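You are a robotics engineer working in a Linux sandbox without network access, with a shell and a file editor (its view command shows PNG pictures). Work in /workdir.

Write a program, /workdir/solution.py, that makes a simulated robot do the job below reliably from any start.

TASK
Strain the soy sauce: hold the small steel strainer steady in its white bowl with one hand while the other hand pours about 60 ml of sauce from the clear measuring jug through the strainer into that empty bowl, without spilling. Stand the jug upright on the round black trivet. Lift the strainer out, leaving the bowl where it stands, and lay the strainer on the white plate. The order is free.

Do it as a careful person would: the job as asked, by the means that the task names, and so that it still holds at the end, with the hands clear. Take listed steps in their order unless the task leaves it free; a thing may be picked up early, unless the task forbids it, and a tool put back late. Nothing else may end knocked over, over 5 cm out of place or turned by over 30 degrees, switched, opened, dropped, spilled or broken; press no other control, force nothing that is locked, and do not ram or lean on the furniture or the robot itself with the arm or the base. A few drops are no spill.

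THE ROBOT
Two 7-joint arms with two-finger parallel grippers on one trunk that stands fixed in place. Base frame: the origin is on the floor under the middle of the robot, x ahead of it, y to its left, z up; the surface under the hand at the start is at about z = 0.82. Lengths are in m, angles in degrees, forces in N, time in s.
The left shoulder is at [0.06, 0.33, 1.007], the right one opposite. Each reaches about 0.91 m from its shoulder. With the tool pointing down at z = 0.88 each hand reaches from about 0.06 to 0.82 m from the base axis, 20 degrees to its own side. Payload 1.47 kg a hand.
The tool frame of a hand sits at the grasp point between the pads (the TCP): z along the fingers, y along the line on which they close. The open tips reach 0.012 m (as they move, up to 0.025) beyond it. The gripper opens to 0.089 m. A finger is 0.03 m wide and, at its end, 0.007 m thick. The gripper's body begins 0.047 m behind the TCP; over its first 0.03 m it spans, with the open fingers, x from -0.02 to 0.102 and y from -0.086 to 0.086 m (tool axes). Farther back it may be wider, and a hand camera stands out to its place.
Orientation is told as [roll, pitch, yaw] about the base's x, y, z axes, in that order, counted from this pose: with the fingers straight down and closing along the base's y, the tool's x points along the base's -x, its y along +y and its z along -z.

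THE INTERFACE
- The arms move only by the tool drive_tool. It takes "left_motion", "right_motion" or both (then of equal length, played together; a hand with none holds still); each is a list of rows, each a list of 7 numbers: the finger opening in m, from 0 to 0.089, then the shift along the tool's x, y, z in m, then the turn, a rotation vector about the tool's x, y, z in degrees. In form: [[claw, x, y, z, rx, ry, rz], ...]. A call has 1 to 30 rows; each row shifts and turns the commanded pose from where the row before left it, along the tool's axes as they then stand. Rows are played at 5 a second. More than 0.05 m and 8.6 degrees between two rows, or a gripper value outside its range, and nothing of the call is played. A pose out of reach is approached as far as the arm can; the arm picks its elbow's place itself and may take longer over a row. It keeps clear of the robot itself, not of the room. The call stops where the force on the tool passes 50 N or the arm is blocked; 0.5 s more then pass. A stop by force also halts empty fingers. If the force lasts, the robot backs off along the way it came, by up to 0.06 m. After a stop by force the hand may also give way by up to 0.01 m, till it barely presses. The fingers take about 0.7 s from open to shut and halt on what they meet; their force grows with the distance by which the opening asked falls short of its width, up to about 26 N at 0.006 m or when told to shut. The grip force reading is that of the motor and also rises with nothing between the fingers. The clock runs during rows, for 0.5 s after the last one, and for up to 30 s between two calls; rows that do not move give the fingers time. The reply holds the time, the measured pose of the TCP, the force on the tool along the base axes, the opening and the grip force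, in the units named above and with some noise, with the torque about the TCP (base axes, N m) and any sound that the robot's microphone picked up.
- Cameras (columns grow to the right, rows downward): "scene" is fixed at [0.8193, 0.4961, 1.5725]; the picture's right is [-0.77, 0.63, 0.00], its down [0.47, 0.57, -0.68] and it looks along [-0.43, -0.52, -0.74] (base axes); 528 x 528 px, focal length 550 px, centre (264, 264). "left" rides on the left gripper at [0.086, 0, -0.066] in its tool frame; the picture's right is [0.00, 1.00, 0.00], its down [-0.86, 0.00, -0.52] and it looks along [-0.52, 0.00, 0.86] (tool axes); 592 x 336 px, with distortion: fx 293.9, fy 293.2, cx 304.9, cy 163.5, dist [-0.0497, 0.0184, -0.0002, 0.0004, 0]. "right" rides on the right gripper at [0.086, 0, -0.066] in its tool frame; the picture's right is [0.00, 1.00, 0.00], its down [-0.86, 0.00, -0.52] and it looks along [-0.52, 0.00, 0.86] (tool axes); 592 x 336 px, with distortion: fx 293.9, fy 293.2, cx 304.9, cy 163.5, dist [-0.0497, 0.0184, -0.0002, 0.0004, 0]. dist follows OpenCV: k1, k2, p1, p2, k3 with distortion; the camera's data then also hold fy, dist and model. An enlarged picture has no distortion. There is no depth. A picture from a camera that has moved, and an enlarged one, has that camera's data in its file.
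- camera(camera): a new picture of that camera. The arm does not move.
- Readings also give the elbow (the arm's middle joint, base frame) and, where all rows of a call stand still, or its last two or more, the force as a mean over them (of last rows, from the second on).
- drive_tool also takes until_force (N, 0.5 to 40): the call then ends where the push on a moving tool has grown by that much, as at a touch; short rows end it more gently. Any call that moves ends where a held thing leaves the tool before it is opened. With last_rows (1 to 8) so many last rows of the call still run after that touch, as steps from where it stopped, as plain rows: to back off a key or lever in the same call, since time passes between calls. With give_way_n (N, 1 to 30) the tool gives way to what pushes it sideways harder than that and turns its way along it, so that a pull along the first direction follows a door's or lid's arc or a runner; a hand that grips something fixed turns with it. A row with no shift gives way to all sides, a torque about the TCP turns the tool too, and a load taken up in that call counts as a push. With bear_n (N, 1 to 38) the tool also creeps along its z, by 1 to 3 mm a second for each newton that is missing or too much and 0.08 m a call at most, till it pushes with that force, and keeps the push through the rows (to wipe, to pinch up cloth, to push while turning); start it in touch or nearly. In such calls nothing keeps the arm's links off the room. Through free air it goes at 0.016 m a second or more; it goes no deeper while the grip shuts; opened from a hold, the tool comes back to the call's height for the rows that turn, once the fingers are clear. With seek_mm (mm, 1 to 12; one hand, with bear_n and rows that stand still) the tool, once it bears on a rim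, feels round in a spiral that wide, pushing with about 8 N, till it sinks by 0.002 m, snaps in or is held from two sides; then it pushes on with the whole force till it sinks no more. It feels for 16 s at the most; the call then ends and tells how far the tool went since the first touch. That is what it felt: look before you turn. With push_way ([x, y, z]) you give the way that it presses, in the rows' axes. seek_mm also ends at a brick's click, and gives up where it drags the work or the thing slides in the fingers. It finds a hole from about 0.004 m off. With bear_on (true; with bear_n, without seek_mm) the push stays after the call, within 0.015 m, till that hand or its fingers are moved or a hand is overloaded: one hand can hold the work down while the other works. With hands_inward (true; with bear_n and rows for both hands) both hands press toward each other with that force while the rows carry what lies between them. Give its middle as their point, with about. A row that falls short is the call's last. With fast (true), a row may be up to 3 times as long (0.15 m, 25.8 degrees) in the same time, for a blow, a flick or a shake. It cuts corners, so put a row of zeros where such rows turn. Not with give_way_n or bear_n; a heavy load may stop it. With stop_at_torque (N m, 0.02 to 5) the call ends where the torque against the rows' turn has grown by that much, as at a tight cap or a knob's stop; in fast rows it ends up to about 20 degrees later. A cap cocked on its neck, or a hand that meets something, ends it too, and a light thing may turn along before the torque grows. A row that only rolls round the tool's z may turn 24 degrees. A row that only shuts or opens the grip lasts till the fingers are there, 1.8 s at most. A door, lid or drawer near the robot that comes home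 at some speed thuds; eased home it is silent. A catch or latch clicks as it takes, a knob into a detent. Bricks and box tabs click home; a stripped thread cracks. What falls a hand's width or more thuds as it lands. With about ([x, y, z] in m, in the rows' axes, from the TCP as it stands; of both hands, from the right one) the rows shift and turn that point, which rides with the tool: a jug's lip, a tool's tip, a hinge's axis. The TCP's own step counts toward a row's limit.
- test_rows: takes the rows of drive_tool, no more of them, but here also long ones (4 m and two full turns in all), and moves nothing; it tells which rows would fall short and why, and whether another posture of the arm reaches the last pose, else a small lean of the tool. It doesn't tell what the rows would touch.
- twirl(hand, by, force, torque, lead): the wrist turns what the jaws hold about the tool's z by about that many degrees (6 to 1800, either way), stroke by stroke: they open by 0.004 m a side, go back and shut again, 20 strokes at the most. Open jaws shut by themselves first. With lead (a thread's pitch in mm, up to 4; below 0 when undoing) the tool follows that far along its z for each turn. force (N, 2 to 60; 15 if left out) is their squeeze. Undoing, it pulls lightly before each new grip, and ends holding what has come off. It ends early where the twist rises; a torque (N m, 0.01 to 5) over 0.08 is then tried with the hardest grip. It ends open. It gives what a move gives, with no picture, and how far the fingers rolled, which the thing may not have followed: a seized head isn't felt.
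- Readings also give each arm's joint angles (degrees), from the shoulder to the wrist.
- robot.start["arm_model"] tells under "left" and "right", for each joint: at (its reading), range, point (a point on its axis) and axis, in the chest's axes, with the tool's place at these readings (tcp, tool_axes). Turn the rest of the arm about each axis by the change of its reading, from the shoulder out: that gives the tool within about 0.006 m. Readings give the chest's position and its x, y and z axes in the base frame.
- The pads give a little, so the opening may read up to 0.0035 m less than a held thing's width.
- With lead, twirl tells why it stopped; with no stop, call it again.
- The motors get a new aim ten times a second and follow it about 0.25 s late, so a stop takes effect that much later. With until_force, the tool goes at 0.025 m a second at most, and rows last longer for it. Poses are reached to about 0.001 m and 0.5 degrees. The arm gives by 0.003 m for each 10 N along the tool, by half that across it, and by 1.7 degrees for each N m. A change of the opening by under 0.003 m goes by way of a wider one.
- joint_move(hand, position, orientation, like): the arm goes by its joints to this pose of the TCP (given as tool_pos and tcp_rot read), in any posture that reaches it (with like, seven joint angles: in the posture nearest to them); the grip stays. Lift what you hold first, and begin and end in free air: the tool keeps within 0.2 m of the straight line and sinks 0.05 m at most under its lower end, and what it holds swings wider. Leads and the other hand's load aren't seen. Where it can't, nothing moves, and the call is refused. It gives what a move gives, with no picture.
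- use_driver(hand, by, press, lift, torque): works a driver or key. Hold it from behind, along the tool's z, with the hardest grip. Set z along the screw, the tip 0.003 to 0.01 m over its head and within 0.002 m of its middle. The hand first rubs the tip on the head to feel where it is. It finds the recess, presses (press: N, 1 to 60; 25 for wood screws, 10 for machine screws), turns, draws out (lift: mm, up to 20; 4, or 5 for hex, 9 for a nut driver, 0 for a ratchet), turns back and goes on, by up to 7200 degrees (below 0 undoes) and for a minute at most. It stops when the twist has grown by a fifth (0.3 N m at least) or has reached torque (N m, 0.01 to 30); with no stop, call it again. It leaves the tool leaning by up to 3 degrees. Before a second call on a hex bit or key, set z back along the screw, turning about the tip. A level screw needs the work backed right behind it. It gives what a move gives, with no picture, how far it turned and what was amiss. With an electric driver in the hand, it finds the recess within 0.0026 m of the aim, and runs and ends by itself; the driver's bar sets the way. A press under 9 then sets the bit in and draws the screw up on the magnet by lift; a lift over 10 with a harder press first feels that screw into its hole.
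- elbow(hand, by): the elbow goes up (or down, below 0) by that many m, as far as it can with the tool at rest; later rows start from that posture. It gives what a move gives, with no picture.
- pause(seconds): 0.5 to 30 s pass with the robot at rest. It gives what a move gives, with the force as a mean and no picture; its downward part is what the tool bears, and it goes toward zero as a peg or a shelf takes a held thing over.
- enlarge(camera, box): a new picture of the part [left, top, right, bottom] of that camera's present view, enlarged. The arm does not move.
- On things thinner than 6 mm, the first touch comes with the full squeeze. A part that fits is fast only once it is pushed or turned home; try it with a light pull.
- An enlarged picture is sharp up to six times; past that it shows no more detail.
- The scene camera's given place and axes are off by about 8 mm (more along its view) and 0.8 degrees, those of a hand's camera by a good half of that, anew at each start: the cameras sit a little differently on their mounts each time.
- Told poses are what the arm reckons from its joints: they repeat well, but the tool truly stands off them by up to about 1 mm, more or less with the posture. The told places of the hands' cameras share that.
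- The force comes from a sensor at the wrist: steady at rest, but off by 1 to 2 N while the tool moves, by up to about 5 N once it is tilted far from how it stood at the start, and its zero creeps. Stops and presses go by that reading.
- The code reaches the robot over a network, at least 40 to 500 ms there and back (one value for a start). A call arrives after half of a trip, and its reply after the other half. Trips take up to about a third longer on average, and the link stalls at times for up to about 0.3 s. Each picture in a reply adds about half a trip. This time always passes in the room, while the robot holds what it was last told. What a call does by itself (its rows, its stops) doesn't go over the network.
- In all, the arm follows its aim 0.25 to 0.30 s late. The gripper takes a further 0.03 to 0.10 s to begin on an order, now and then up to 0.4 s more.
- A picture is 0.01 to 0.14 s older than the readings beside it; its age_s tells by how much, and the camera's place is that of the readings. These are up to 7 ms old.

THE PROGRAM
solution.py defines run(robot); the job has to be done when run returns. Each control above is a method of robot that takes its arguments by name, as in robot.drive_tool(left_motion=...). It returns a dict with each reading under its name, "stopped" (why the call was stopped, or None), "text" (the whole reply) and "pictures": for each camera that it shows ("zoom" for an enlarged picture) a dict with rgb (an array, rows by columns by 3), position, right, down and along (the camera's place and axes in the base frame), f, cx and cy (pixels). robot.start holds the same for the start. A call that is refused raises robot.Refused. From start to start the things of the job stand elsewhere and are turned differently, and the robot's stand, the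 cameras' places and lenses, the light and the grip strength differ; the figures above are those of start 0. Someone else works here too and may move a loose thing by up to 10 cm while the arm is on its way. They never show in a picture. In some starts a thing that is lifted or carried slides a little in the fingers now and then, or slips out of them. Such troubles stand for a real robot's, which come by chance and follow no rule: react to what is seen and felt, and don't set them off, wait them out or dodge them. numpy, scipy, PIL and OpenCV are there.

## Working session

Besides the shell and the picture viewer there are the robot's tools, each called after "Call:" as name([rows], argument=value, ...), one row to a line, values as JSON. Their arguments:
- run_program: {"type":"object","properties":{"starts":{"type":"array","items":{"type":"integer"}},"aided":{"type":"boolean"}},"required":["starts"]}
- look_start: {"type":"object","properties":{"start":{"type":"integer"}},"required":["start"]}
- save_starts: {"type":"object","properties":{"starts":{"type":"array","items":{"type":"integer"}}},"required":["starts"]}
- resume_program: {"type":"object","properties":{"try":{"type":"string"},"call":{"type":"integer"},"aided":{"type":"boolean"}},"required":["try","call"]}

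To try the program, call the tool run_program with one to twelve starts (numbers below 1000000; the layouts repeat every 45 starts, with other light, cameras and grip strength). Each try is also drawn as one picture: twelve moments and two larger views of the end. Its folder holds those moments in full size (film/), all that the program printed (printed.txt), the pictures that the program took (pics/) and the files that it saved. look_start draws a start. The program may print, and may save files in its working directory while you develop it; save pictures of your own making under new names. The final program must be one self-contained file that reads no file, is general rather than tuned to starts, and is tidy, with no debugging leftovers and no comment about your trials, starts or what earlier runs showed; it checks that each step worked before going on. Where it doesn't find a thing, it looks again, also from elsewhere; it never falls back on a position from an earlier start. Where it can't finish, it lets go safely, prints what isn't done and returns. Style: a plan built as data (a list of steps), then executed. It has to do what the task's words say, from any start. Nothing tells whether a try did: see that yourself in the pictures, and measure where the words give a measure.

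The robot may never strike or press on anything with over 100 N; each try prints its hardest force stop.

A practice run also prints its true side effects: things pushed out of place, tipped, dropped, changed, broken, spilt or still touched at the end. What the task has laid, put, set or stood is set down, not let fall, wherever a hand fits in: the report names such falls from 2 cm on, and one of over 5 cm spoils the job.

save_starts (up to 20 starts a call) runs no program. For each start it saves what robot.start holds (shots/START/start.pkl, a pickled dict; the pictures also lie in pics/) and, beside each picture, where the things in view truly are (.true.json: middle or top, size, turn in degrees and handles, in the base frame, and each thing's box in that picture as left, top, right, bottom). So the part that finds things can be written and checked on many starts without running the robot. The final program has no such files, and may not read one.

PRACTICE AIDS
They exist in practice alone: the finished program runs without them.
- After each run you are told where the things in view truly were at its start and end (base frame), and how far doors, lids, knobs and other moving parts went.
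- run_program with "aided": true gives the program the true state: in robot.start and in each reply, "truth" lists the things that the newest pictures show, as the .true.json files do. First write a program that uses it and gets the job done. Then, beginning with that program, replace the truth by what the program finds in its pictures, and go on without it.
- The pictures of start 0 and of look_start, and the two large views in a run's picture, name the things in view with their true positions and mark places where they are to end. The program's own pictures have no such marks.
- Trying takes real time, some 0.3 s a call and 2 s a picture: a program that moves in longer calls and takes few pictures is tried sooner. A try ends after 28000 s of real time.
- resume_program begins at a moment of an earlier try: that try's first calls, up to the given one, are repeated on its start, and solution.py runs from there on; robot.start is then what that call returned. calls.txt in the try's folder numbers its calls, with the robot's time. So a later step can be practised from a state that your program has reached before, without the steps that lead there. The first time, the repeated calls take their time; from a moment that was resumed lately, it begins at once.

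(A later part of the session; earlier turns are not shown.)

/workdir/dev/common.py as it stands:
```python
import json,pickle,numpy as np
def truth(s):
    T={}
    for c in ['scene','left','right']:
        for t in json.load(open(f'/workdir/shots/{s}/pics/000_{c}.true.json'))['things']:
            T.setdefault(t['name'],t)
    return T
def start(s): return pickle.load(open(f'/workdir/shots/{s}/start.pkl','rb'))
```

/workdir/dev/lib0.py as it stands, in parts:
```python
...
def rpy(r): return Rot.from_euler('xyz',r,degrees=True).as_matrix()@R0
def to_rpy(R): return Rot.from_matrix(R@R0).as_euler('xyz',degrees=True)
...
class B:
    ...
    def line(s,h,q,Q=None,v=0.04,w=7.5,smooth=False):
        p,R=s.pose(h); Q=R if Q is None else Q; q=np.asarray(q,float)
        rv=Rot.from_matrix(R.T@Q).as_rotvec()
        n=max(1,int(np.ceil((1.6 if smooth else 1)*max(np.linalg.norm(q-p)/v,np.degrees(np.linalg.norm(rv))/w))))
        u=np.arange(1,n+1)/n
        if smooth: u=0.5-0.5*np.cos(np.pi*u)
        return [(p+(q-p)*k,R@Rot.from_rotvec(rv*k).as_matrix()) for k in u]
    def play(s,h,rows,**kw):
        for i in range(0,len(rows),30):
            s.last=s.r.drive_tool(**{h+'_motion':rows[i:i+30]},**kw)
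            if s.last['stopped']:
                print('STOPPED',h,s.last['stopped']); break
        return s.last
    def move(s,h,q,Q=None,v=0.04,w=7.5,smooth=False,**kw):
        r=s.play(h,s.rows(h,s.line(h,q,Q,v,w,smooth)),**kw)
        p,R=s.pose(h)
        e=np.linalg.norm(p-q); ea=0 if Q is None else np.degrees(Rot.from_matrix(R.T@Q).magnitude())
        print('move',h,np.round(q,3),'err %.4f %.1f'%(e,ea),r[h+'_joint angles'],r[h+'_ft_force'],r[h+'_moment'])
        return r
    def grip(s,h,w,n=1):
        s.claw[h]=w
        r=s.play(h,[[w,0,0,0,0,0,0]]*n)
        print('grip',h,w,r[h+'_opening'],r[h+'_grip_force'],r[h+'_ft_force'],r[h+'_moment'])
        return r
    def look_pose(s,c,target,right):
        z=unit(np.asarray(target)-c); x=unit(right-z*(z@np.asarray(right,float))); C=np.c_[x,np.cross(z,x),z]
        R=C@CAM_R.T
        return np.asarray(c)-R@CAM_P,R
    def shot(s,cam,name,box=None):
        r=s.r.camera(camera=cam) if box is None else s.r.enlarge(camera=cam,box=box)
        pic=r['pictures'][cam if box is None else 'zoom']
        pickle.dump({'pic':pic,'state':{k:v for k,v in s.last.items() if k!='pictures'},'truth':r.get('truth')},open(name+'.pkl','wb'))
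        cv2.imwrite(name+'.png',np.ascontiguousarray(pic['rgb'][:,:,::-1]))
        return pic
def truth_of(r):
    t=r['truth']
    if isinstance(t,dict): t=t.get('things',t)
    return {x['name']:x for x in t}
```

View /workdir/runs/004_start0/film.png

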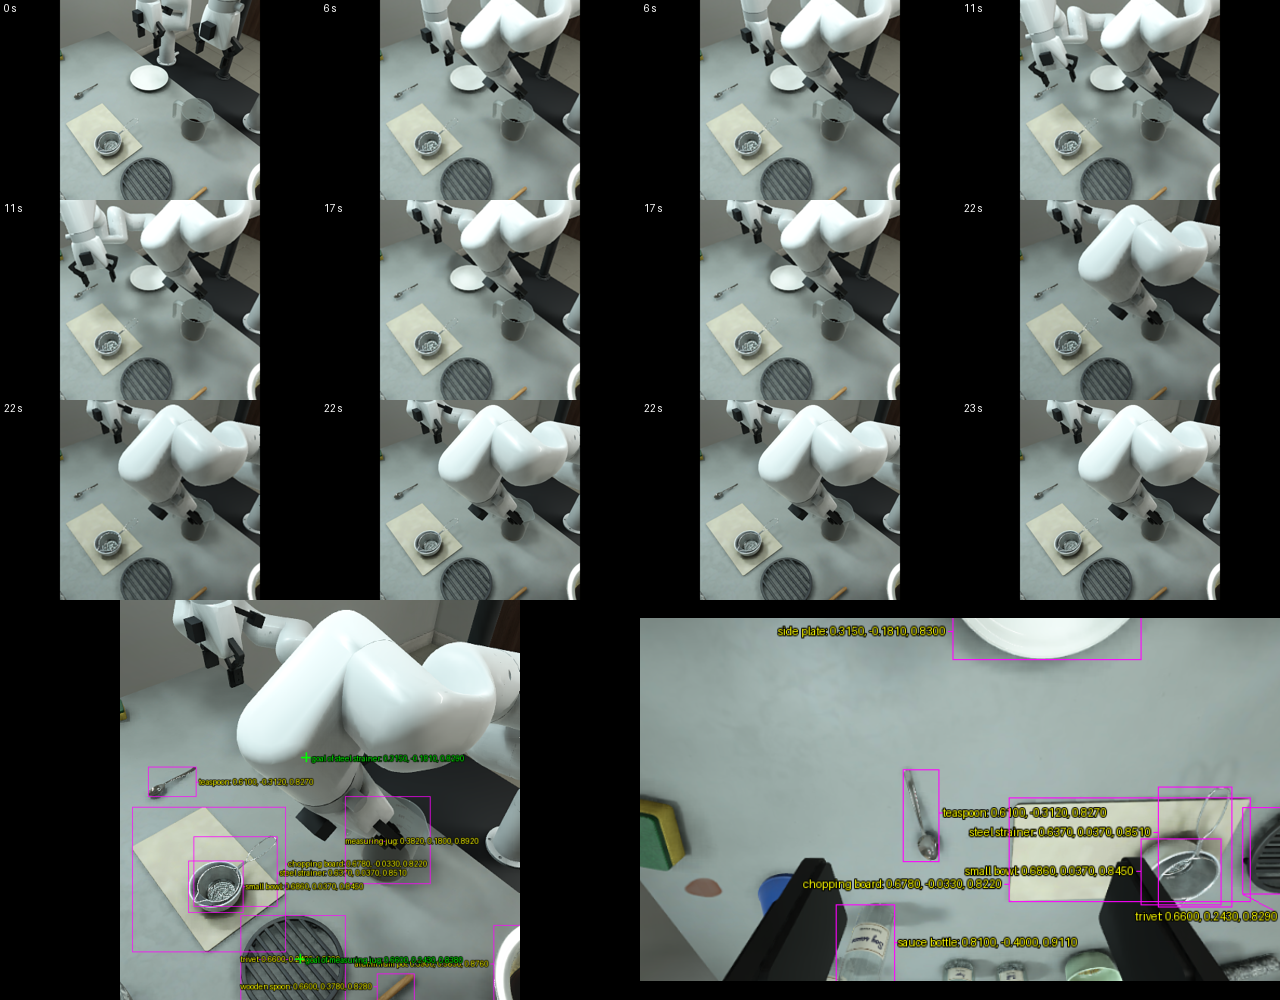

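View /workdir/runs/004_start0/jug_top_z.png

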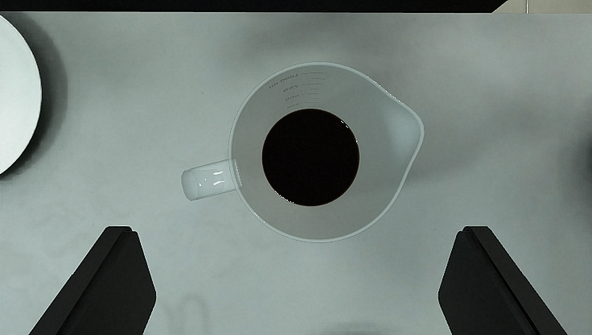

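```bash
cd /workdir/dev; cat > kin.py <<'E'
import numpy as np
from scipy.spatial.transform import Rotation as Rot
from scipy.optimize import least_squares
def skew(a): return np.array([[0,-a[2],a[1]],[a[2],0,-a[0]],[-a[1],a[0],0]])
class Arm:
    def __init__(s,st,h):
        m=st['arm_model'][h]; s.at=np.radians(m['at']); s.lim=np.radians(m['range']); c=np.array(st['chest position'])
        s.pt=np.array(m['point'])+c; s.ax=np.array(m['axis']); s.ax/=np.linalg.norm(s.ax,axis=1)[:,None]
        s.tcp=np.array(m['tcp'])+c; s.R=np.array(m['tool_axes']).T; s.K=[skew(a) for a in s.ax]; s.K2=[k@k for k in s.K]
    def fk(s,q):
        R=np.eye(3); t=np.zeros(3); P=[];A=[]
        for i in range(7):
            P.append(R@s.pt[i]+t); A.append(R@s.ax[i]); d=q[i]-s.at[i]
            Q=np.eye(3)+np.sin(d)*s.K[i]+(1-np.cos(d))*s.K2[i]
            t=t+R@(s.pt[i]-Q@s.pt[i]); R=R@Q
        return R@s.tcp+t,R@s.R,np.array(P),np.array(A)
    def ik(s,p,R,q0,it=60,margin=np.radians(3),rest=None):
        q=np.array(q0,float)
        for k in range(it):
            tp,tR,P,A=s.fk(q)
            e=np.r_[p-tp,0.3*Rot.from_matrix(R@tR.T).as_rotvec()]
            if np.linalg.norm(e)<2e-4: break
            J=np.r_[np.cross(A,tp-P).T,0.3*A.T]
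            n=np.linalg.norm(e); e=e*min(1,0.08/n)
            free=np.ones(7)
            for _ in range(2):
                Jf=J*free
                dq=Jf.T@np.linalg.solve(Jf@Jf.T+1e-4*np.eye(6),e)
                bad=((q+dq<s.lim[:,0]+margin)|(q+dq>s.lim[:,1]-margin))
                if not (bad&(free>0)).any(): break
                free[bad]=0
            m=np.abs(dq).max(); dq*=min(1,0.3/max(m,1e-9))
            q=np.clip(q+dq,s.lim[:,0]+margin,s.lim[:,1]-margin)
        tp,tR,P,A=s.fk(q)
        return q,np.linalg.norm(np.r_[p-tp,0.3*Rot.from_matrix(R@tR.T).as_rotvec()])
E
python3 -c "
from kin import *; from common import *
np.set_printoptions(precision=4,suppress=True)
st=start(0)
for h in ['left','right']:
    a=Arm(st,h); print(a.fk(np.zeros(7)))
a=Arm(st,'left'); print(a.fk(np.radians([55.2, 12.9, -45.4, 83.0, 15.2, 118.5, -168.2]))[:2])
a=Arm(st,'right'); print(a.fk(np.radians([-44.7, 83.1, 139.3, 102.5, -66.6, 135.0, -109.3]))[:3])
for s in range(0,20): print(start(s)['left_joint angles'],start(s)['right_joint angles'])
"
```

```text
(array([-0.041 ,  0.33  ,  1.8892]), array([[-1.    ,  0.0003, -0.    ],
       [-0.0003, -1.    , -0.0001],
       [-0.    , -0.0001,  1.    ]]), array([[ 0.0602,  0.33  ,  1.007 ],
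       [ 0.0602,  0.33  ,  1.007 ],
       [ 0.0602,  0.33  ,  1.3001],
       [ 0.1127,  0.33  ,  1.3   ],
       [ 0.0351,  0.33  ,  1.6424],
       [ 0.0351,  0.33  ,  1.6424],
       [-0.041 ,  0.33  ,  1.7394]]), array([[ 0.    ,  0.    , -1.    ],
       [-0.0001,  1.    ,  0.    ],
       [ 0.0001, -0.    , -1.    ],
       [-0.0001,  1.    ,  0.    ],
       [ 0.0001, -0.    , -1.    ],
       [-0.0002,  1.    ,  0.0001],
       [ 0.    ,  0.0001, -1.    ]]))
(array([-0.0408, -0.33  ,  1.8894]), array([[-1.,  0.,  0.],
       [-0., -1., -0.],
       [ 0., -0.,  1.]]), array([[ 0.0602, -0.33  ,  1.007 ],
       [ 0.0602, -0.33  ,  1.007 ],
       [ 0.0602, -0.33  ,  1.3   ],
       [ 0.1127, -0.33  ,  1.3   ],
       [ 0.0352, -0.33  ,  1.6426],
       [ 0.0352, -0.33  ,  1.6426],
       [-0.0408, -0.33  ,  1.7396]]), array([[ 0.    ,  0.    ,  1.    ],
       [ 0.    ,  1.    ,  0.    ],
       [-0.    , -0.    ,  1.    ],
       [-0.    ,  1.    ,  0.    ],
       [ 0.0001,  0.    ,  1.    ],
       [ 0.    ,  1.    , -0.    ],
       [ 0.    , -0.    ,  1.    ]]))
(array([0.4222, 0.1794, 1.0986]), array([[-0.8558, -0.003 , -0.5173],
       [-0.0028,  1.    , -0.0011],
       [ 0.5173,  0.0005, -0.8558]]))
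(array([ 0.4523, -0.2503,  1.0997]), array([[-1.    , -0.0018,  0.001 ],
       [-0.0018,  1.    ,  0.0023],
       [-0.001 ,  0.0023, -1.    ]]), array([[ 0.0602, -0.33  ,  1.007 ],
       [ 0.0602, -0.33  ,  1.007 ],
       [ 0.267 , -0.5346,  1.0422],
       [ 0.2877, -0.5069,  1.0817],
       [ 0.4271, -0.3227,  1.3463],
       [ 0.4271, -0.3227,  1.3463],
       [ 0.4522, -0.2507,  1.2495]]))
[62.4, -28.5, -22.8, 104.7, -10.9, 101.7, -140.1] [43.3, -12.5, -4.9, 102.6, -1.1, 89.8, -141.5]
[58.0, -31.2, -21.0, 117.4, -10.7, 92.1, -140.6] [57.0, -20.5, -18.4, 109.1, -6.3, 90.4, -140.3]
[59.8, -29.5, -22.4, 120.6, -10.8, 87.1, -139.3] [61.2, -22.7, -21.8, 102.1, -8.4, 99.2, -140.3]
[60.0, -27.0, -21.6, 110.5, -9.7, 94.9, -140.2] [61.5, -23.3, -22.0, 103.6, -8.6, 98.1, -140.2]
[59.5, -35.9, -21.1, 109.5, -12.6, 104.1, -141.1] [47.8, -26.6, -36.5, 115.3, -15.7, 86.6, -164.6]
[55.7, -27.2, -19.2, 118.1, -8.4, 87.6, -141.1] [59.0, -18.8, -19.7, 101.5, -6.3, 96.2, -140.4]
[67.2, -32.6, -26.1, 111.9, -13.8, 97.7, -137.1] [50.9, -13.8, -12.7, 95.5, -3.0, 98.0, -141.8]
[66.3, -39.5, -23.8, 107.9, -15.8, 108.5, -137.6] [69.5, -36.7, -48.7, 114.2, -26.8, 91.8, -153.9]
[75.8, -30.0, -31.5, 110.4, -15.3, 95.8, -133.8] [61.8, -33.3, -23.6, 119.7, -12.8, 91.3, -138.7]
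[68.2, -28.6, -26.9, 110.4, -12.4, 95.4, -137.2] [38.1, -10.1, -0.6, 92.8, -0.2, 97.3, -142.6]
[66.6, -36.8, -25.2, 111.9, -15.1, 101.7, -137.2] [61.7, -26.8, -22.8, 112.9, -10.1, 92.1, -139.1]
[45.7, -15.8, -8.0, 109.1, -2.3, 86.5, -141.9] [67.9, -34.7, -25.6, 108.4, -14.8, 103.2, -137.1]
[74.9, -33.4, -31.5, 116.8, -16.9, 92.4, -132.8] [69.4, -27.2, -27.5, 108.8, -12.3, 95.6, -136.5]
[41.0, -12.9, -3.4, 101.9, -0.8, 91.0, -142.3] [63.5, -32.3, -24.3, 115.9, -12.7, 93.9, -138.3]
[49.9, -31.8, -16.1, 119.4, -8.4, 91.4, -144.1] [52.9, -16.5, -14.4, 104.8, -4.0, 91.2, -140.9]
[83.6, -30.9, -43.2, 97.2, -21.4, 105.3, -141.2] [58.0, -20.5, -19.3, 103.6, -6.7, 95.8, -140.8]
[56.1, -24.8, -18.7, 99.4, -8.0, 104.1, -143.0] [51.1, -14.8, -13.0, 97.0, -3.4, 97.5, -142.0]
[53.9, -18.2, -16.2, 97.0, -5.1, 100.4, -142.5] [60.5, -26.6, -22.1, 115.4, -9.7, 89.5, -139.3]
[72.9, -28.0, -28.9, 103.0, -13.5, 101.7, -136.1] [47.0, -13.0, -9.5, 93.6, -2.1, 99.2, -142.7]
[57.2, -22.1, -18.9, 109.1, -7.0, 92.0, -140.6] [58.0, -25.7, -20.3, 117.3, -8.9, 87.0, -140.0]
```

```bash
cd /workdir; cat >> dev/lib0.py <<'E'
def project(pic,P):
    d=np.asarray(P,float)-pic['position']; z=d@pic['along']; x=d@pic['right']/z; y=d@pic['down']/z
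    if pic.get('dist') is not None:
        k1,k2,p1,p2,k3=pic['dist']; r2=x*x+y*y; g=1+k1*r2+k2*r2*r2+k3*r2**3
        x,y=x*g+2*p1*x*y+p2*(r2+2*x*x),y*g+p1*(r2+2*y*y)+2*p2*x*y
    return np.stack([pic['cx']+pic['f']*x,pic['cy']+pic.get('fy',pic['f'])*y],-1)
def zoom_at(b,cam,name,P,rad):
    pic=b.shot(cam,name+'_w')
    u=project(pic,P); h=pic['f']*rad/np.linalg.norm(np.asarray(P)-pic['position']); H,W=pic['rgb'].shape[:2]
    w=h*W/H
    return b.shot(cam,name,[int(max(0,u[0]-w)),int(max(0,u[1]-h)),int(min(W,u[0]+w)),int(min(H,u[1]+h))])
E
cat > dev/e2.py <<'E'
def run(robot):
    b=B(robot)
    T=truth_of(robot.start)
    J=np.array(T['measuring jug']['centre']); Bw=np.array(T['small bowl']['centre']); S=np.array(T['steel strainer']['centre'])
    zoom_at(b,'scene','s_jug',J,0.115)
    zoom_at(b,'scene','s_str',S,0.11)
    zoom_at(b,'scene','s_plate',T['side plate']['centre'],0.12)
    # strainer from the side
    b.move('right',[0.5,-0.2,1.1],rpy([0,0,60]))
    p,R=b.look_pose(np.array([S[0]-0.03,S[1]-0.27,0.92]),S+[0,0,-0.04],np.array([-1,0.,0])); b.move('right',p+[0,0,0.1],R); b.move('right',p,R)
    zoom_at(b,'right','r_side',S,0.065)
    b.move('right',p+[0,0,0.15],R)
    b.move('right',[Bw[0]-0.13,Bw[1],0.98],rpy([0,-10,20]))
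    zoom_at(b,'right','r_top',S,0.1)
    b.move('right',[0.45,-0.25,1.1],rpy([0,0,0]))
    # jug from the side
    y=np.radians(T['measuring jug']['yaw']); d=np.array([-np.sin(y),np.cos(y),0])
    if d[0]>0: d=-d
    p,R=b.look_pose(J+0.25*d+[0,0,0.06],J+[0,0,-0.03],np.cross([0,0,1.],-d)); b.move('left',p+[0,0,0.15],R); b.move('left',p,R)
    zoom_at(b,'left','l_side',J,0.09)
    b.shot('scene','scene')
E
cat dev/lib0.py dev/e2.py > solution.py
```

```text
(no output)
```

Call:
run_program(starts=[7,24], aided=true)

```text
start 7: the program ran to its end; ended at 19 s after 21 calls; force stops 0; side effects: none; picture: runs/005_start7/film.png
truly, at the start (base frame, m): steel strainer middle [0.687, 0.105, 0.851], turned -173.0 degrees; measuring jug middle [0.372, 0.303, 0.892], turned 122.0 degrees; small bowl middle [0.736, 0.105, 0.845], turned 91.0 degrees; trivet top [0.71, 0.31, 0.838], turned -90.0 degrees; side plate middle [0.379, 0.036, 0.83], turned 87.0 degrees; teaspoon middle [0.66, -0.245, 0.827], turned 10.0 degrees; right table drawer middle [0.471, -0.265, 0.721], slid to 0.0 (shut 0.0, open 0.32)
truly, at the end (base frame, m): steel strainer middle [0.687, 0.105, 0.851], turned -173.0 degrees; measuring jug middle [0.372, 0.303, 0.892], turned 122.0 degrees; small bowl middle [0.736, 0.105, 0.845], turned 91.0 degrees; trivet top [0.71, 0.31, 0.838], turned -90.0 degrees; side plate middle [0.379, 0.036, 0.83], turned 87.0 degrees; left table drawer middle [0.471, 0.365, 0.721], slid to 0.0 (shut 0.0, open 0.32); teaspoon middle [0.66, -0.245, 0.827], turned 10.0 degrees
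truly, parts that move: right table drawer slides from 0 (shut) to 320 (open) mm: 0 at the start, 0 to 0 on the way, 0 at the end; left table drawer slides from 0 (shut) to 320 (open) mm: 0 at the start, 0 to 0 on the way, 0 at the end
move right [ 0.5 -0.2  1.1] err 0.0017 0.2 [138.4, -72.4, -52.1, 92.6, -66.3, 124.7, -175.3] [-0.2, 0.2, 0.0] [-0.02, -0.01, -0.02]
move right [ 0.667 -0.057  1.019] err 0.2043 38.4 [156.1, -91.0, -34.4, 91.7, -88.9, 140.3, -175.2] [-0.1, -0.3, 0.6] [0.03, -0.02, 0.01]
move right [ 0.667 -0.057  0.919] err 0.2527 38.5 [156.0, -91.3, -34.9, 92.0, -89.1, 139.9, -175.3] [-0.2, 0.2, 0.0] [-0.03, -0.03, -0.02]
move right [ 0.667 -0.057  1.069] err 0.1904 38.4 [156.0, -91.3, -34.9, 92.0, -89.1, 139.9, -175.3] [-0.5, 0.2, 0.2] [-0.04, -0.08, -0.01]
move right [0.606 0.105 0.98 ] err 0.0500 6.6 [175.3, -64.0, -88.6, 67.8, -72.0, 93.4, -141.5] [0.0, 0.0, 0.2] [0.0, -0.02, -0.01]
move right [ 0.45 -0.25  1.1 ] err 0.0009 0.2 [114.4, -62.3, -53.3, 106.0, -50.4, 112.3, -122.2] [-0.6, 0.3, 0.2] [-0.05, -0.07, -0.01]
move left [0.252 0.228 1.105] err 0.0004 0.3 [52.2, -59.8, 11.2, 146.0, -29.5, 92.9, -91.4] [0.1, -1.6, -2.2] [0.27, -0.17, 0.13]
move left [0.252 0.228 0.955] err 0.0013 0.2 [55.4, -62.8, 12.9, 170.1, -28.5, 76.3, -79.2] [0.2, -1.0, -2.2] [0.2, -0.16, 0.1]

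start 24: the program ran to its end; ended at 27 s after 21 calls; force stops 0; side effects: none; picture: runs/005_start24/film.png
truly, at the start (base frame, m): steel strainer middle [0.656, 0.005, 0.851], turned -173.0 degrees; measuring jug middle [0.423, 0.207, 0.892], turned 75.0 degrees; small bowl middle [0.705, 0.005, 0.845], turned 91.0 degrees; trivet top [0.717, 0.199, 0.838], turned -90.0 degrees; side plate middle [0.426, -0.296, 0.83], turned 84.0 degrees
truly, at the end (base frame, m): steel strainer middle [0.656, 0.005, 0.851], turned -173.0 degrees; measuring jug middle [0.423, 0.207, 0.892], turned 75.0 degrees; small bowl middle [0.705, 0.005, 0.845], turned 91.0 degrees; trivet top [0.717, 0.199, 0.838], turned -90.0 degrees; side plate middle [0.426, -0.296, 0.83], turned 84.0 degrees; aluminium pot middle [0.41, 0.55, 0.876], turned -90.0 degrees; left table drawer middle [0.521, 0.315, 0.721], slid to 0.0 (shut 0.0, open 0.32); teaspoon middle [0.63, -0.345, 0.827], turned 10.0 degrees; right table drawer middle [0.521, -0.315, 0.721], slid to 0.0 (shut 0.0, open 0.32); chopping board middle [0.697, -0.065, 0.822], turned 91.0 degrees; wooden spoon middle [0.68, 0.345, 0.828], turned -4.0 degrees
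truly, parts that move: right table drawer slides from 0 (shut) to 320 (open) mm: 0 at the start, 0 to 0 on the way, 0 at the end; left table drawer slides from 0 (shut) to 320 (open) mm: 0 at the start, 0 to 0 on the way, 0 at the end
move right [ 0.5 -0.2  1.1] err 0.0019 0.2 [138.5, -72.5, -51.9, 92.6, -66.4, 124.8, -175.2] [0.0, 0.2, -0.1] [-0.03, -0.01, 0.0]
move right [ 0.636 -0.157  1.019] err 0.1449 38.5 [153.5, -90.8, -34.7, 92.8, -86.6, 140.0, -175.2] [-0.1, 0.2, 0.1] [-0.03, -0.03, 0.0]
move right [ 0.636 -0.157  0.919] err 0.2094 38.9 [155.8, -92.4, -32.6, 92.9, -89.5, 142.5, -175.3] [-0.4, -0.2, 0.3] [0.02, -0.05, 0.0]
move right [ 0.636 -0.157  1.069] err 0.1249 38.8 [155.7, -92.6, -32.7, 93.1, -89.5, 142.5, -175.3] [0.0, -0.1, 0.0] [0.01, 0.0, 0.0]
move right [0.575 0.005 0.98 ] err 0.0015 0.2 [169.1, -89.5, -58.2, 85.7, -100.8, 115.6, -129.9] [-0.1, 0.2, 0.2] [-0.03, -0.01, -0.01]
move right [ 0.45 -0.25  1.1 ] err 0.0005 0.3 [141.8, -88.2, -35.3, 102.1, -70.8, 142.0, -105.8] [-0.2, 0.0, 0.4] [0.0, -0.03, -0.01]
move left [0.286 0.244 1.105] err 0.0005 0.3 [54.4, -84.8, -8.8, 157.6, -31.6, 74.9, -144.7] [-0.8, -0.4, 1.5] [0.09, 0.05, 0.05]
move left [0.286 0.244 0.955] err 0.0104 0.4 [71.9, -115.3, -28.0, 181.1, -59.9, 90.9, -129.5] [-0.7, -0.4, 1.4] [0.06, 0.06, 0.06]
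```

```bash
cd /workdir/runs; python3 -c "
from PIL import Image
im=Image.new('RGB',(1650,1200))
im.paste(Image.open('005_start7/s_jug.png'),(0,0)); im.paste(Image.open('005_start24/s_jug.png'),(528,0)); im.paste(Image.open('005_start24/s_str.png'),(1056,0))
im.paste(Image.open('005_start7/l_side.png'),(0,530)); im.paste(Image.open('005_start24/l_side.png'),(0,866)); im.paste(Image.open('005_start24/r_top.png'),(592,530)); im.paste(Image.open('005_start24/r_side.png'),(592,866)); im.paste(Image.open('005_start24/s_plate.png').resize((460,460)),(1186,530))
im.save('/workdir/dev/v.png')"
```

```text
(no output)
```

View /workdir/dev/v.png

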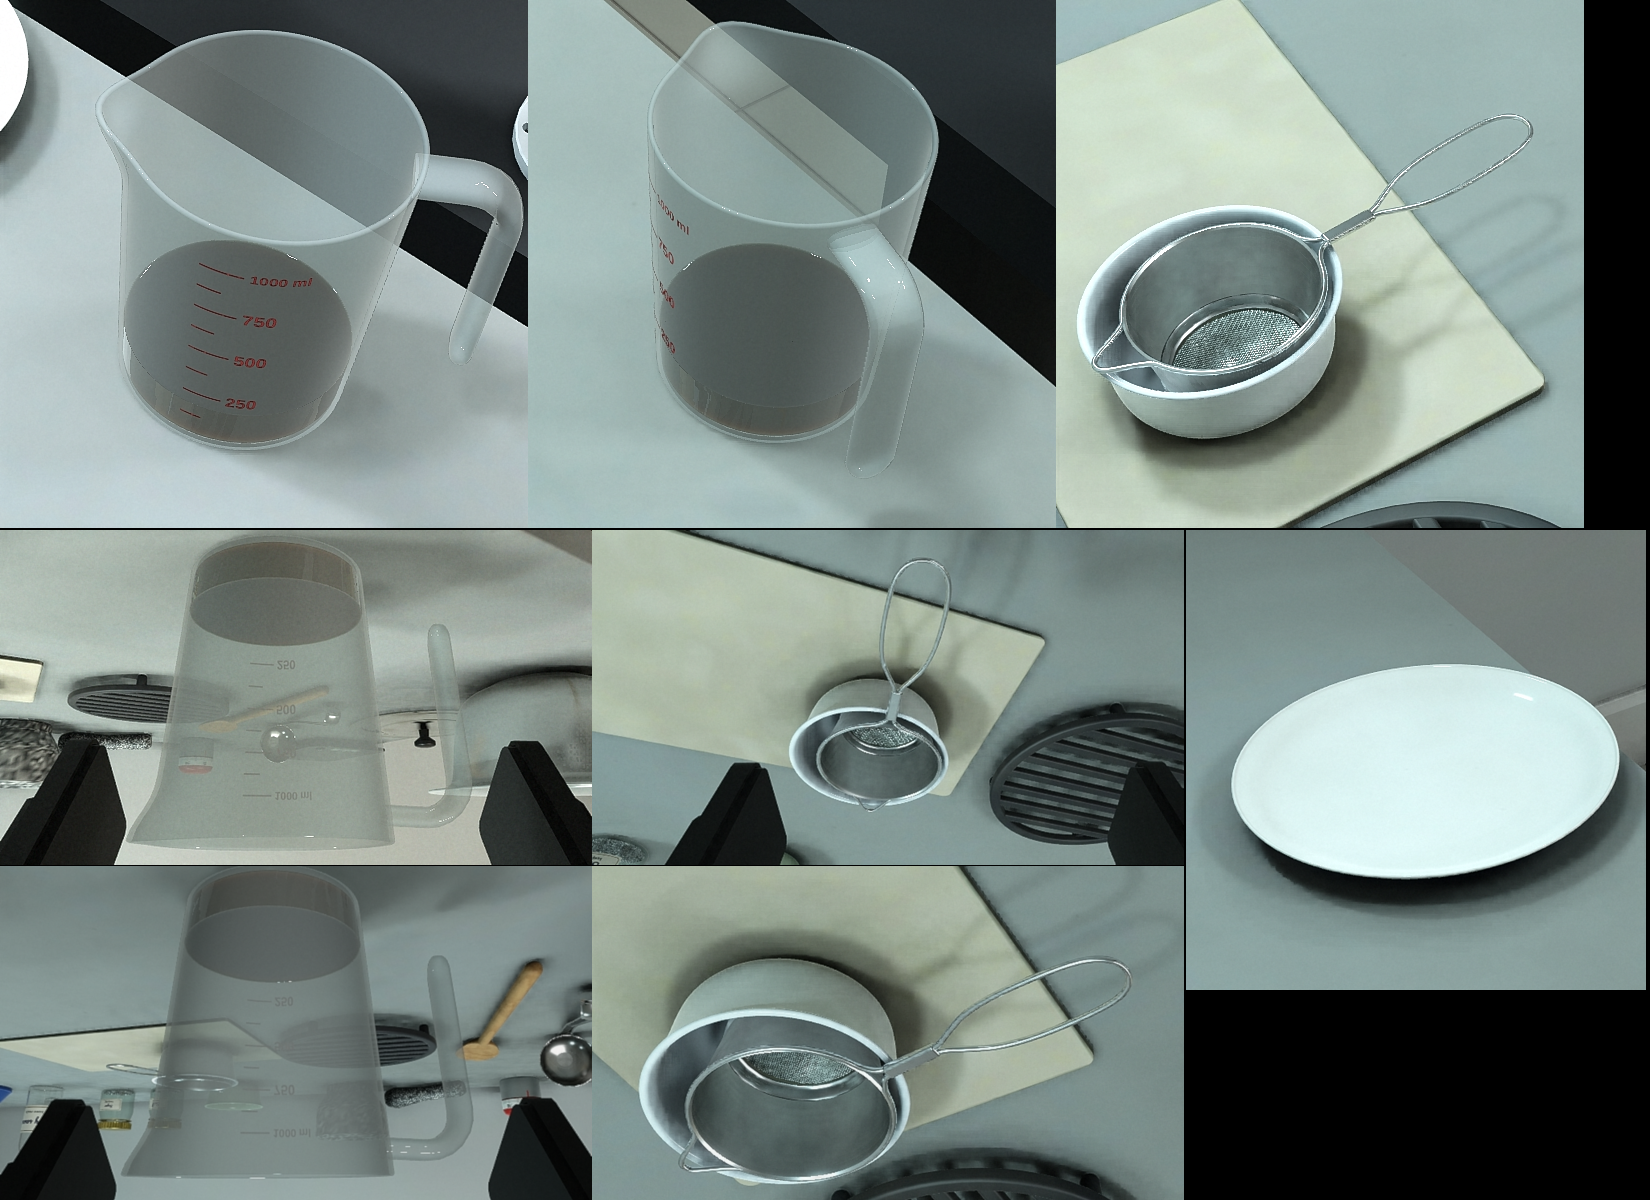

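```bash
cd /workdir/dev; cat > rect.py <<'E'
import sys; sys.path.insert(0,'/workdir/dev')
from lib0 import *
from common import *
def rectify(pic,o,u,v,ur,vr,res=0.0002,grid=0.01,gain=True):
    us=np.arange(ur[0],ur[1],res); vs=np.arange(vr[1],vr[0],-res)
    U,V=np.meshgrid(us,vs); P=np.asarray(o)+U[...,None]*np.asarray(u)+V[...,None]*np.asarray(v)
    m=project(pic,P).astype(np.float32)
    im=cv2.remap(np.ascontiguousarray(pic['rgb'][:,:,::-1]),m[...,0],m[...,1],cv2.INTER_CUBIC)
    if gain:
        lo,hi=np.percentile(im[im>0],[3,98]); im=np.clip((im-lo)*255/(hi-lo),0,255).astype(np.uint8)
    if grid:
        ov=im.copy()
        for a in np.arange(np.ceil(ur[0]/grid),ur[1]/grid):
            x=int(round((a*grid-ur[0])/res)); cv2.line(ov,(x,0),(x,im.shape[0]),(0,255,255),1); cv2.putText(im,'%d'%round(a*grid*1000),(x+2,10),0,0.35,(0,0,255))
        for a in np.arange(np.ceil(vr[0]/grid),vr[1]/grid):
            y=int(round((vr[1]-a*grid)/res)); cv2.line(ov,(0,y),(im.shape[1],y),(0,255,255),1); cv2.putText(im,'%d'%round(a*grid*1000),(2,y-2),0,0.35,(0,0,255))
        im=cv2.addWeighted(im,0.75,ov,0.25,0)
    return im
def L(f): return pickle.load(open('/workdir/runs/'+f+'.pkl','rb'))['pic']
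E
python3 -c "
from rect import *
ims=[]
for s in (7,24):
    T=truth(s); J=T['measuring jug']; y=np.radians(J['yaw']); h=np.array([np.cos(y),np.sin(y),0])
    ims.append(rectify(L(f'005_start{s}/l_side'),[*J['centre'][:2],0.82],h,[0,0,1],(-0.095,0.095),(-0.01,0.16),res=0.00025))
T=truth(0); J=T['measuring jug']; y=np.radians(J['yaw']); h=np.array([np.cos(y),np.sin(y),0])
a=rectify(L('004_start0/jug_top_z'),[*J['centre'][:2],0.963],h,np.cross([0,0,1],h),(-0.095,0.095),(-0.085,0.085),res=0.00025)
b=rectify(L('004_start0/jug_top_z'),[*J['centre'][:2],0.848],h,np.cross([0,0,1],h),(-0.095,0.095),(-0.085,0.085),res=0.00025)
cv2.imwrite('v.png',np.vstack([np.hstack(ims),np.hstack([a,b])]))
print(L('005_start7/l_side').keys(), {k:v for k,v in L('005_start7/l_side').items() if k!='rgb'})
"
```

```text
dict_keys(['position', 'right', 'down', 'along', 'f', 'cx', 'cy', 'age_s', 'rgb']) {'position': array([0.1589, 0.1697, 0.9519]), 'right': array([-0.5269,  0.8499,  0.0026]), 'down': array([0.2902, 0.1771, 0.9404]), 'along': array([ 0.7988,  0.4963, -0.34  ]), 'f': 469.9, 'cx': 297.7, 'cy': 113.4, 'age_s': 0.049}
```

View /workdir/dev/v.png

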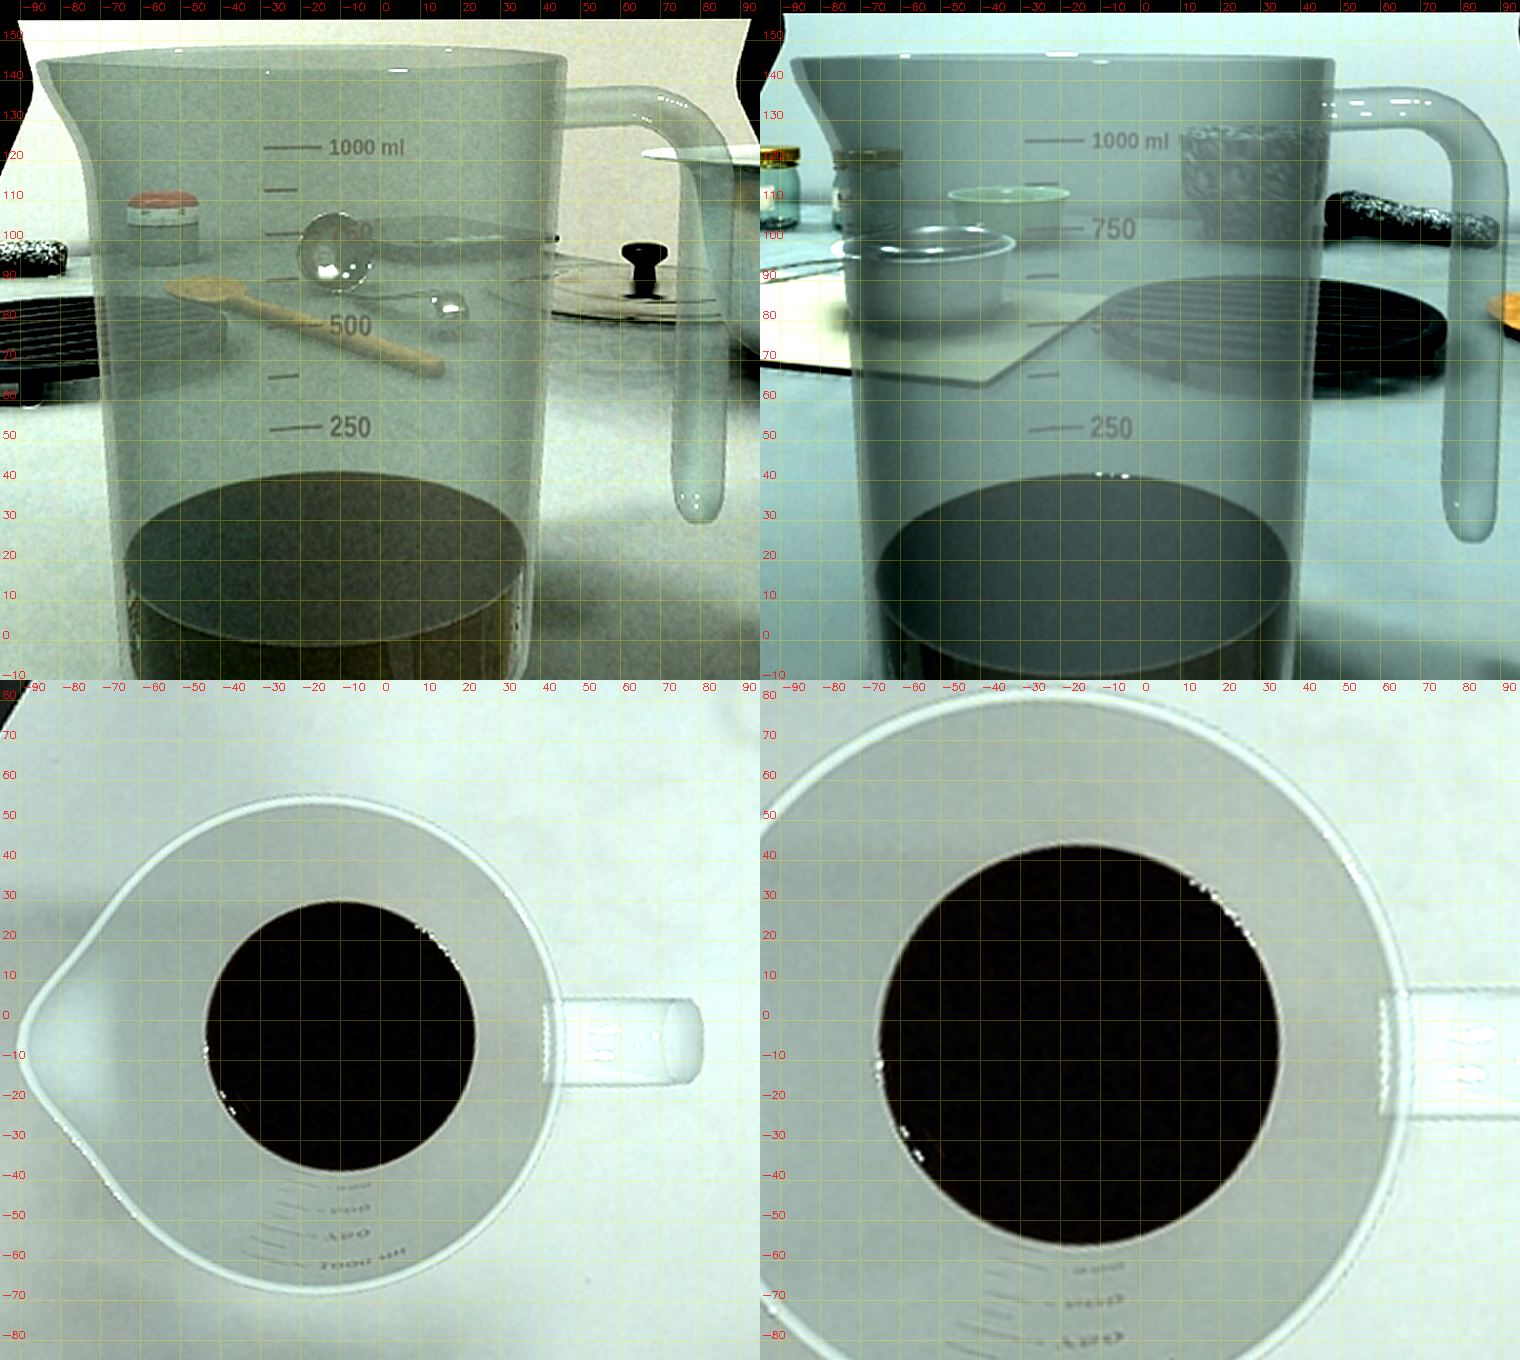

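```bash
cd /workdir/dev; python3 -c "
from rect import *
ims=[]
T=truth(24); Bw=T['small bowl']['centre']
for n in ['r_top','r_side','s_str']:
    p=L('005_start24/'+n); print(p['position'],p['along'])
    ims.append(rectify(p,[*Bw[:2],0.872],[1,0,0],[0,1,0],(-0.165,0.065),(-0.06,0.06),res=0.0003,gain=False))
p=L('005_start24/r_top')
ims.append(rectify(p,[*Bw[:2],0.865],[1,0,0],[0,1,0],(-0.165,0.065),(-0.06,0.06),res=0.0003,gain=False))
ims.append(rectify(L('005_start24/s_str'),[*Bw[:2],0.865],[1,0,0],[0,1,0],(-0.165,0.065),(-0.06,0.06),res=0.0003,gain=False))
ims.append(rectify(L('005_start7/s_str'),[*truth(7)['small bowl']['centre'][:2],0.872],[1,0,0],[0,1,0],(-0.165,0.065),(-0.06,0.06),res=0.0003,gain=False))
cv2.imwrite('v.png',np.vstack([np.hstack(ims[:2]),np.hstack(ims[2:4]),np.hstack(ims[4:])]))
"
```

```text
[ 0.4839 -0.0287  1.031 ] [ 0.6161  0.2302 -0.7533]
[ 0.4784 -0.2771  1.1452] [ 0.2571  0.5272 -0.8099]
[0.8199 0.5815 1.4648] [-0.4447 -0.636  -0.6307]
```

View /workdir/dev/v.png

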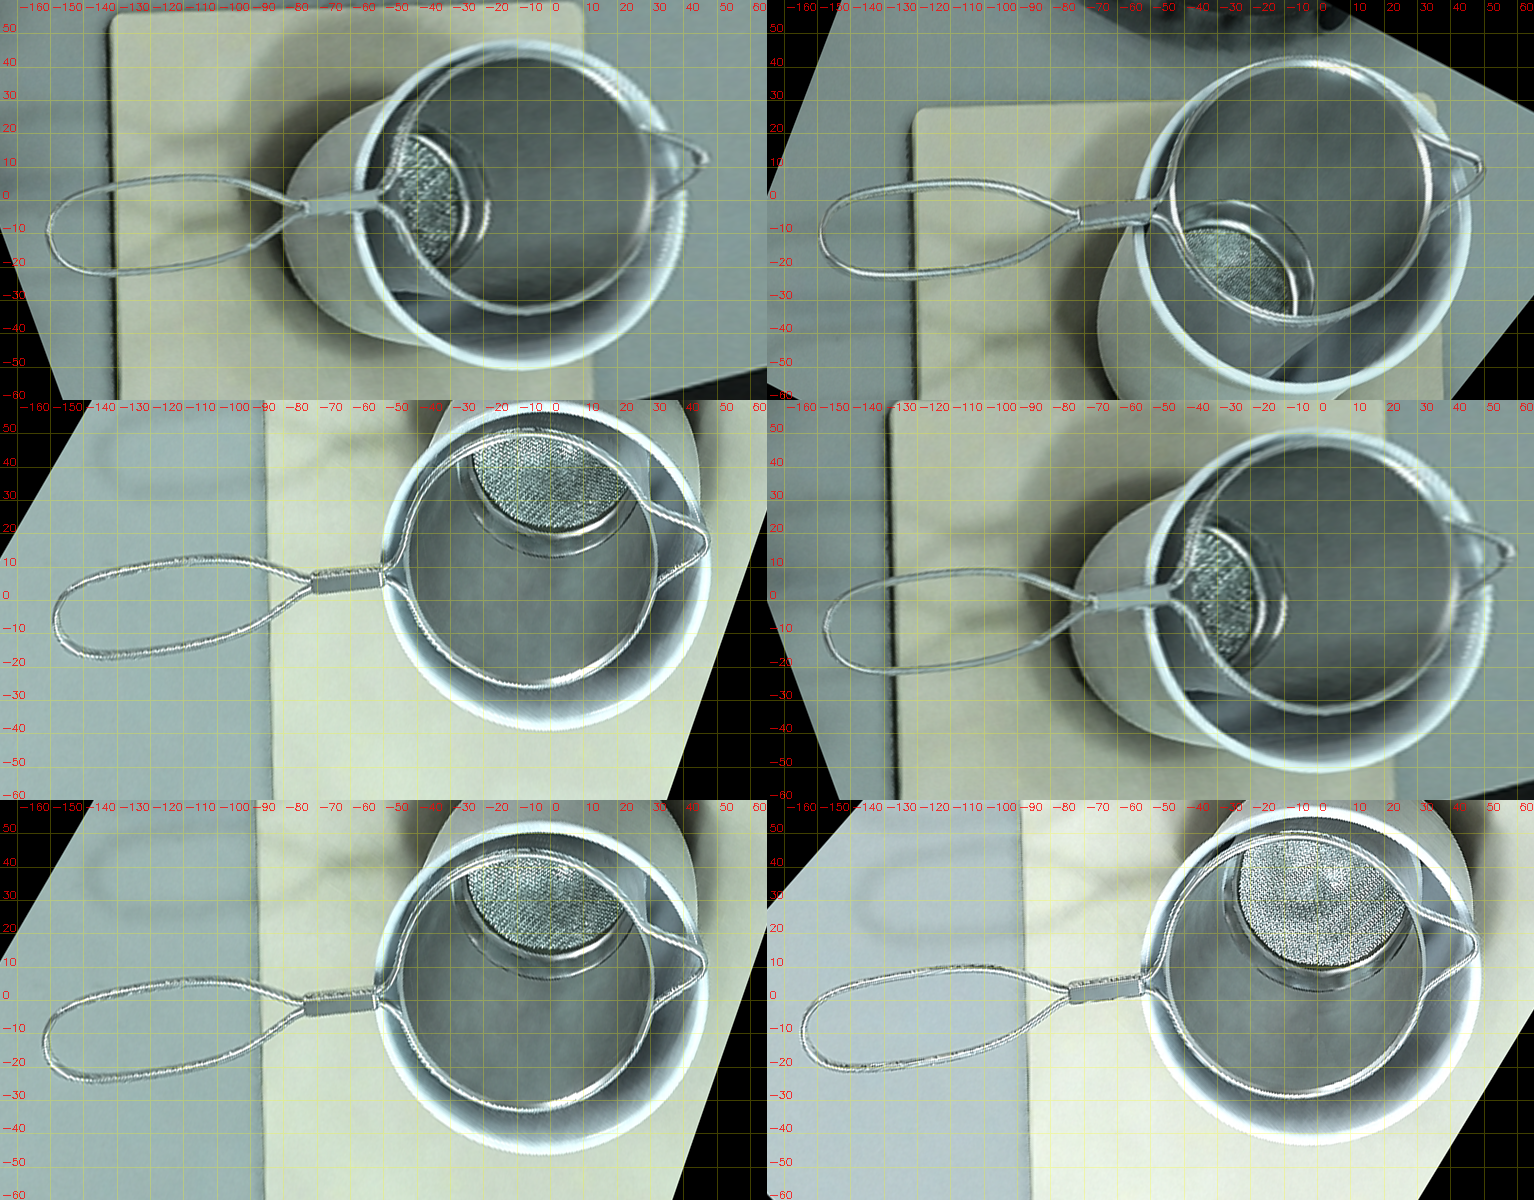

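```bash
cd /workdir; grep -v '^import\|^from scipy.spatial' dev/kin.py > dev/kin_.py; cat > dev/e3.py <<'E'
def frame(az,pitch):
    """tool z at azimuth az, pitched down; camera on top"""
    a,p=np.radians([az,pitch]); z=np.array([np.cos(a)*np.cos(p),np.sin(a)*np.cos(p),-np.sin(p)]); y=np.array([np.sin(a),-np.cos(a),0.]); x=np.cross(y,z)
    return np.c_[x,y,z]
def run(robot):
    b=B(robot)
    T=truth_of(robot.start)
    J=T['measuring jug']; y=np.radians(J['yaw']); h=np.array([np.cos(y),np.sin(y),0]); ax=np.array([*J['centre'][:2],0.82])-0.0135*h
    print(frame(0,30),to_rpy(frame(0,30)))
    cam=robot.start['pictures']['scene']['position']
    P=np.array([0.47,0.15,1.05]); d=cam-P; az=np.degrees(np.arctan2(d[1],d[0])); el=np.degrees(np.arctan2(d[2],np.hypot(d[0],d[1])))
    R=frame(az,90-el)
    r=robot.joint_move(hand='left',position=P.tolist(),orientation=to_rpy(R).tolist()); b.last=r; print(r['text'][:700])
    for w in (0.035,0.013):
        b.grip('left',w,2); zoom_at(b,'scene','g%d'%(w*1000),P-0.06*R[:,2],0.11)
        b.shot('left','f%d'%(w*1000))
    for i in range(3):
        r=b.play('left',[[0.013,0,0,0,0,0,0]]); print(r['left_tool_pos'],r['left_tcp_rot'])
    b.grip('left',0.06)
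    R=frame(J['yaw']+180,90); G=ax+0.087*h+[0,0,0.122]
    r=robot.joint_move(hand='left',position=(G+[0,0,0.1]).tolist(),orientation=to_rpy(R).tolist()); b.last=r; print(r['left_joint angles'])
    b.shot('left','c_pre')
    b.move('left',G,R,v=0.02)
    for i in range(3):
        r=robot.pause(seconds=1); print(r['left_tool_pos'],r['left_ft_force'],r['left_moment'])
    b.last=r
    b.grip('left',0.0); b.shot('left','c_grip')
    b.move('left',G+[0,0,0.04],R,v=0.008)
    for i in range(6):
        r=robot.pause(seconds=1); print(r['left_tool_pos'],r['left_ft_force'],r['left_moment'],r['left_opening'])
    r=robot.camera(camera='scene'); print(truth_of(r).get('measuring jug'))
    b.shot('left','c_lift'); zoom_at(b,'scene','c_lift_s',G,0.15)
    for k in range(2):
        b.move('left',G+[0.06,0,0.04],R,v=0.01,smooth=True); b.move('left',G+[0,0,0.04],R,v=0.01,smooth=True)
        r=robot.camera(camera='scene'); print(truth_of(r).get('measuring jug'))
    b.move('left',G,R,v=0.008); b.grip('left',0.06); b.move('left',G+[0,0,0.1],R)
E
cat dev/lib0.py dev/e3.py > solution.py
```

```text
(no output)
```

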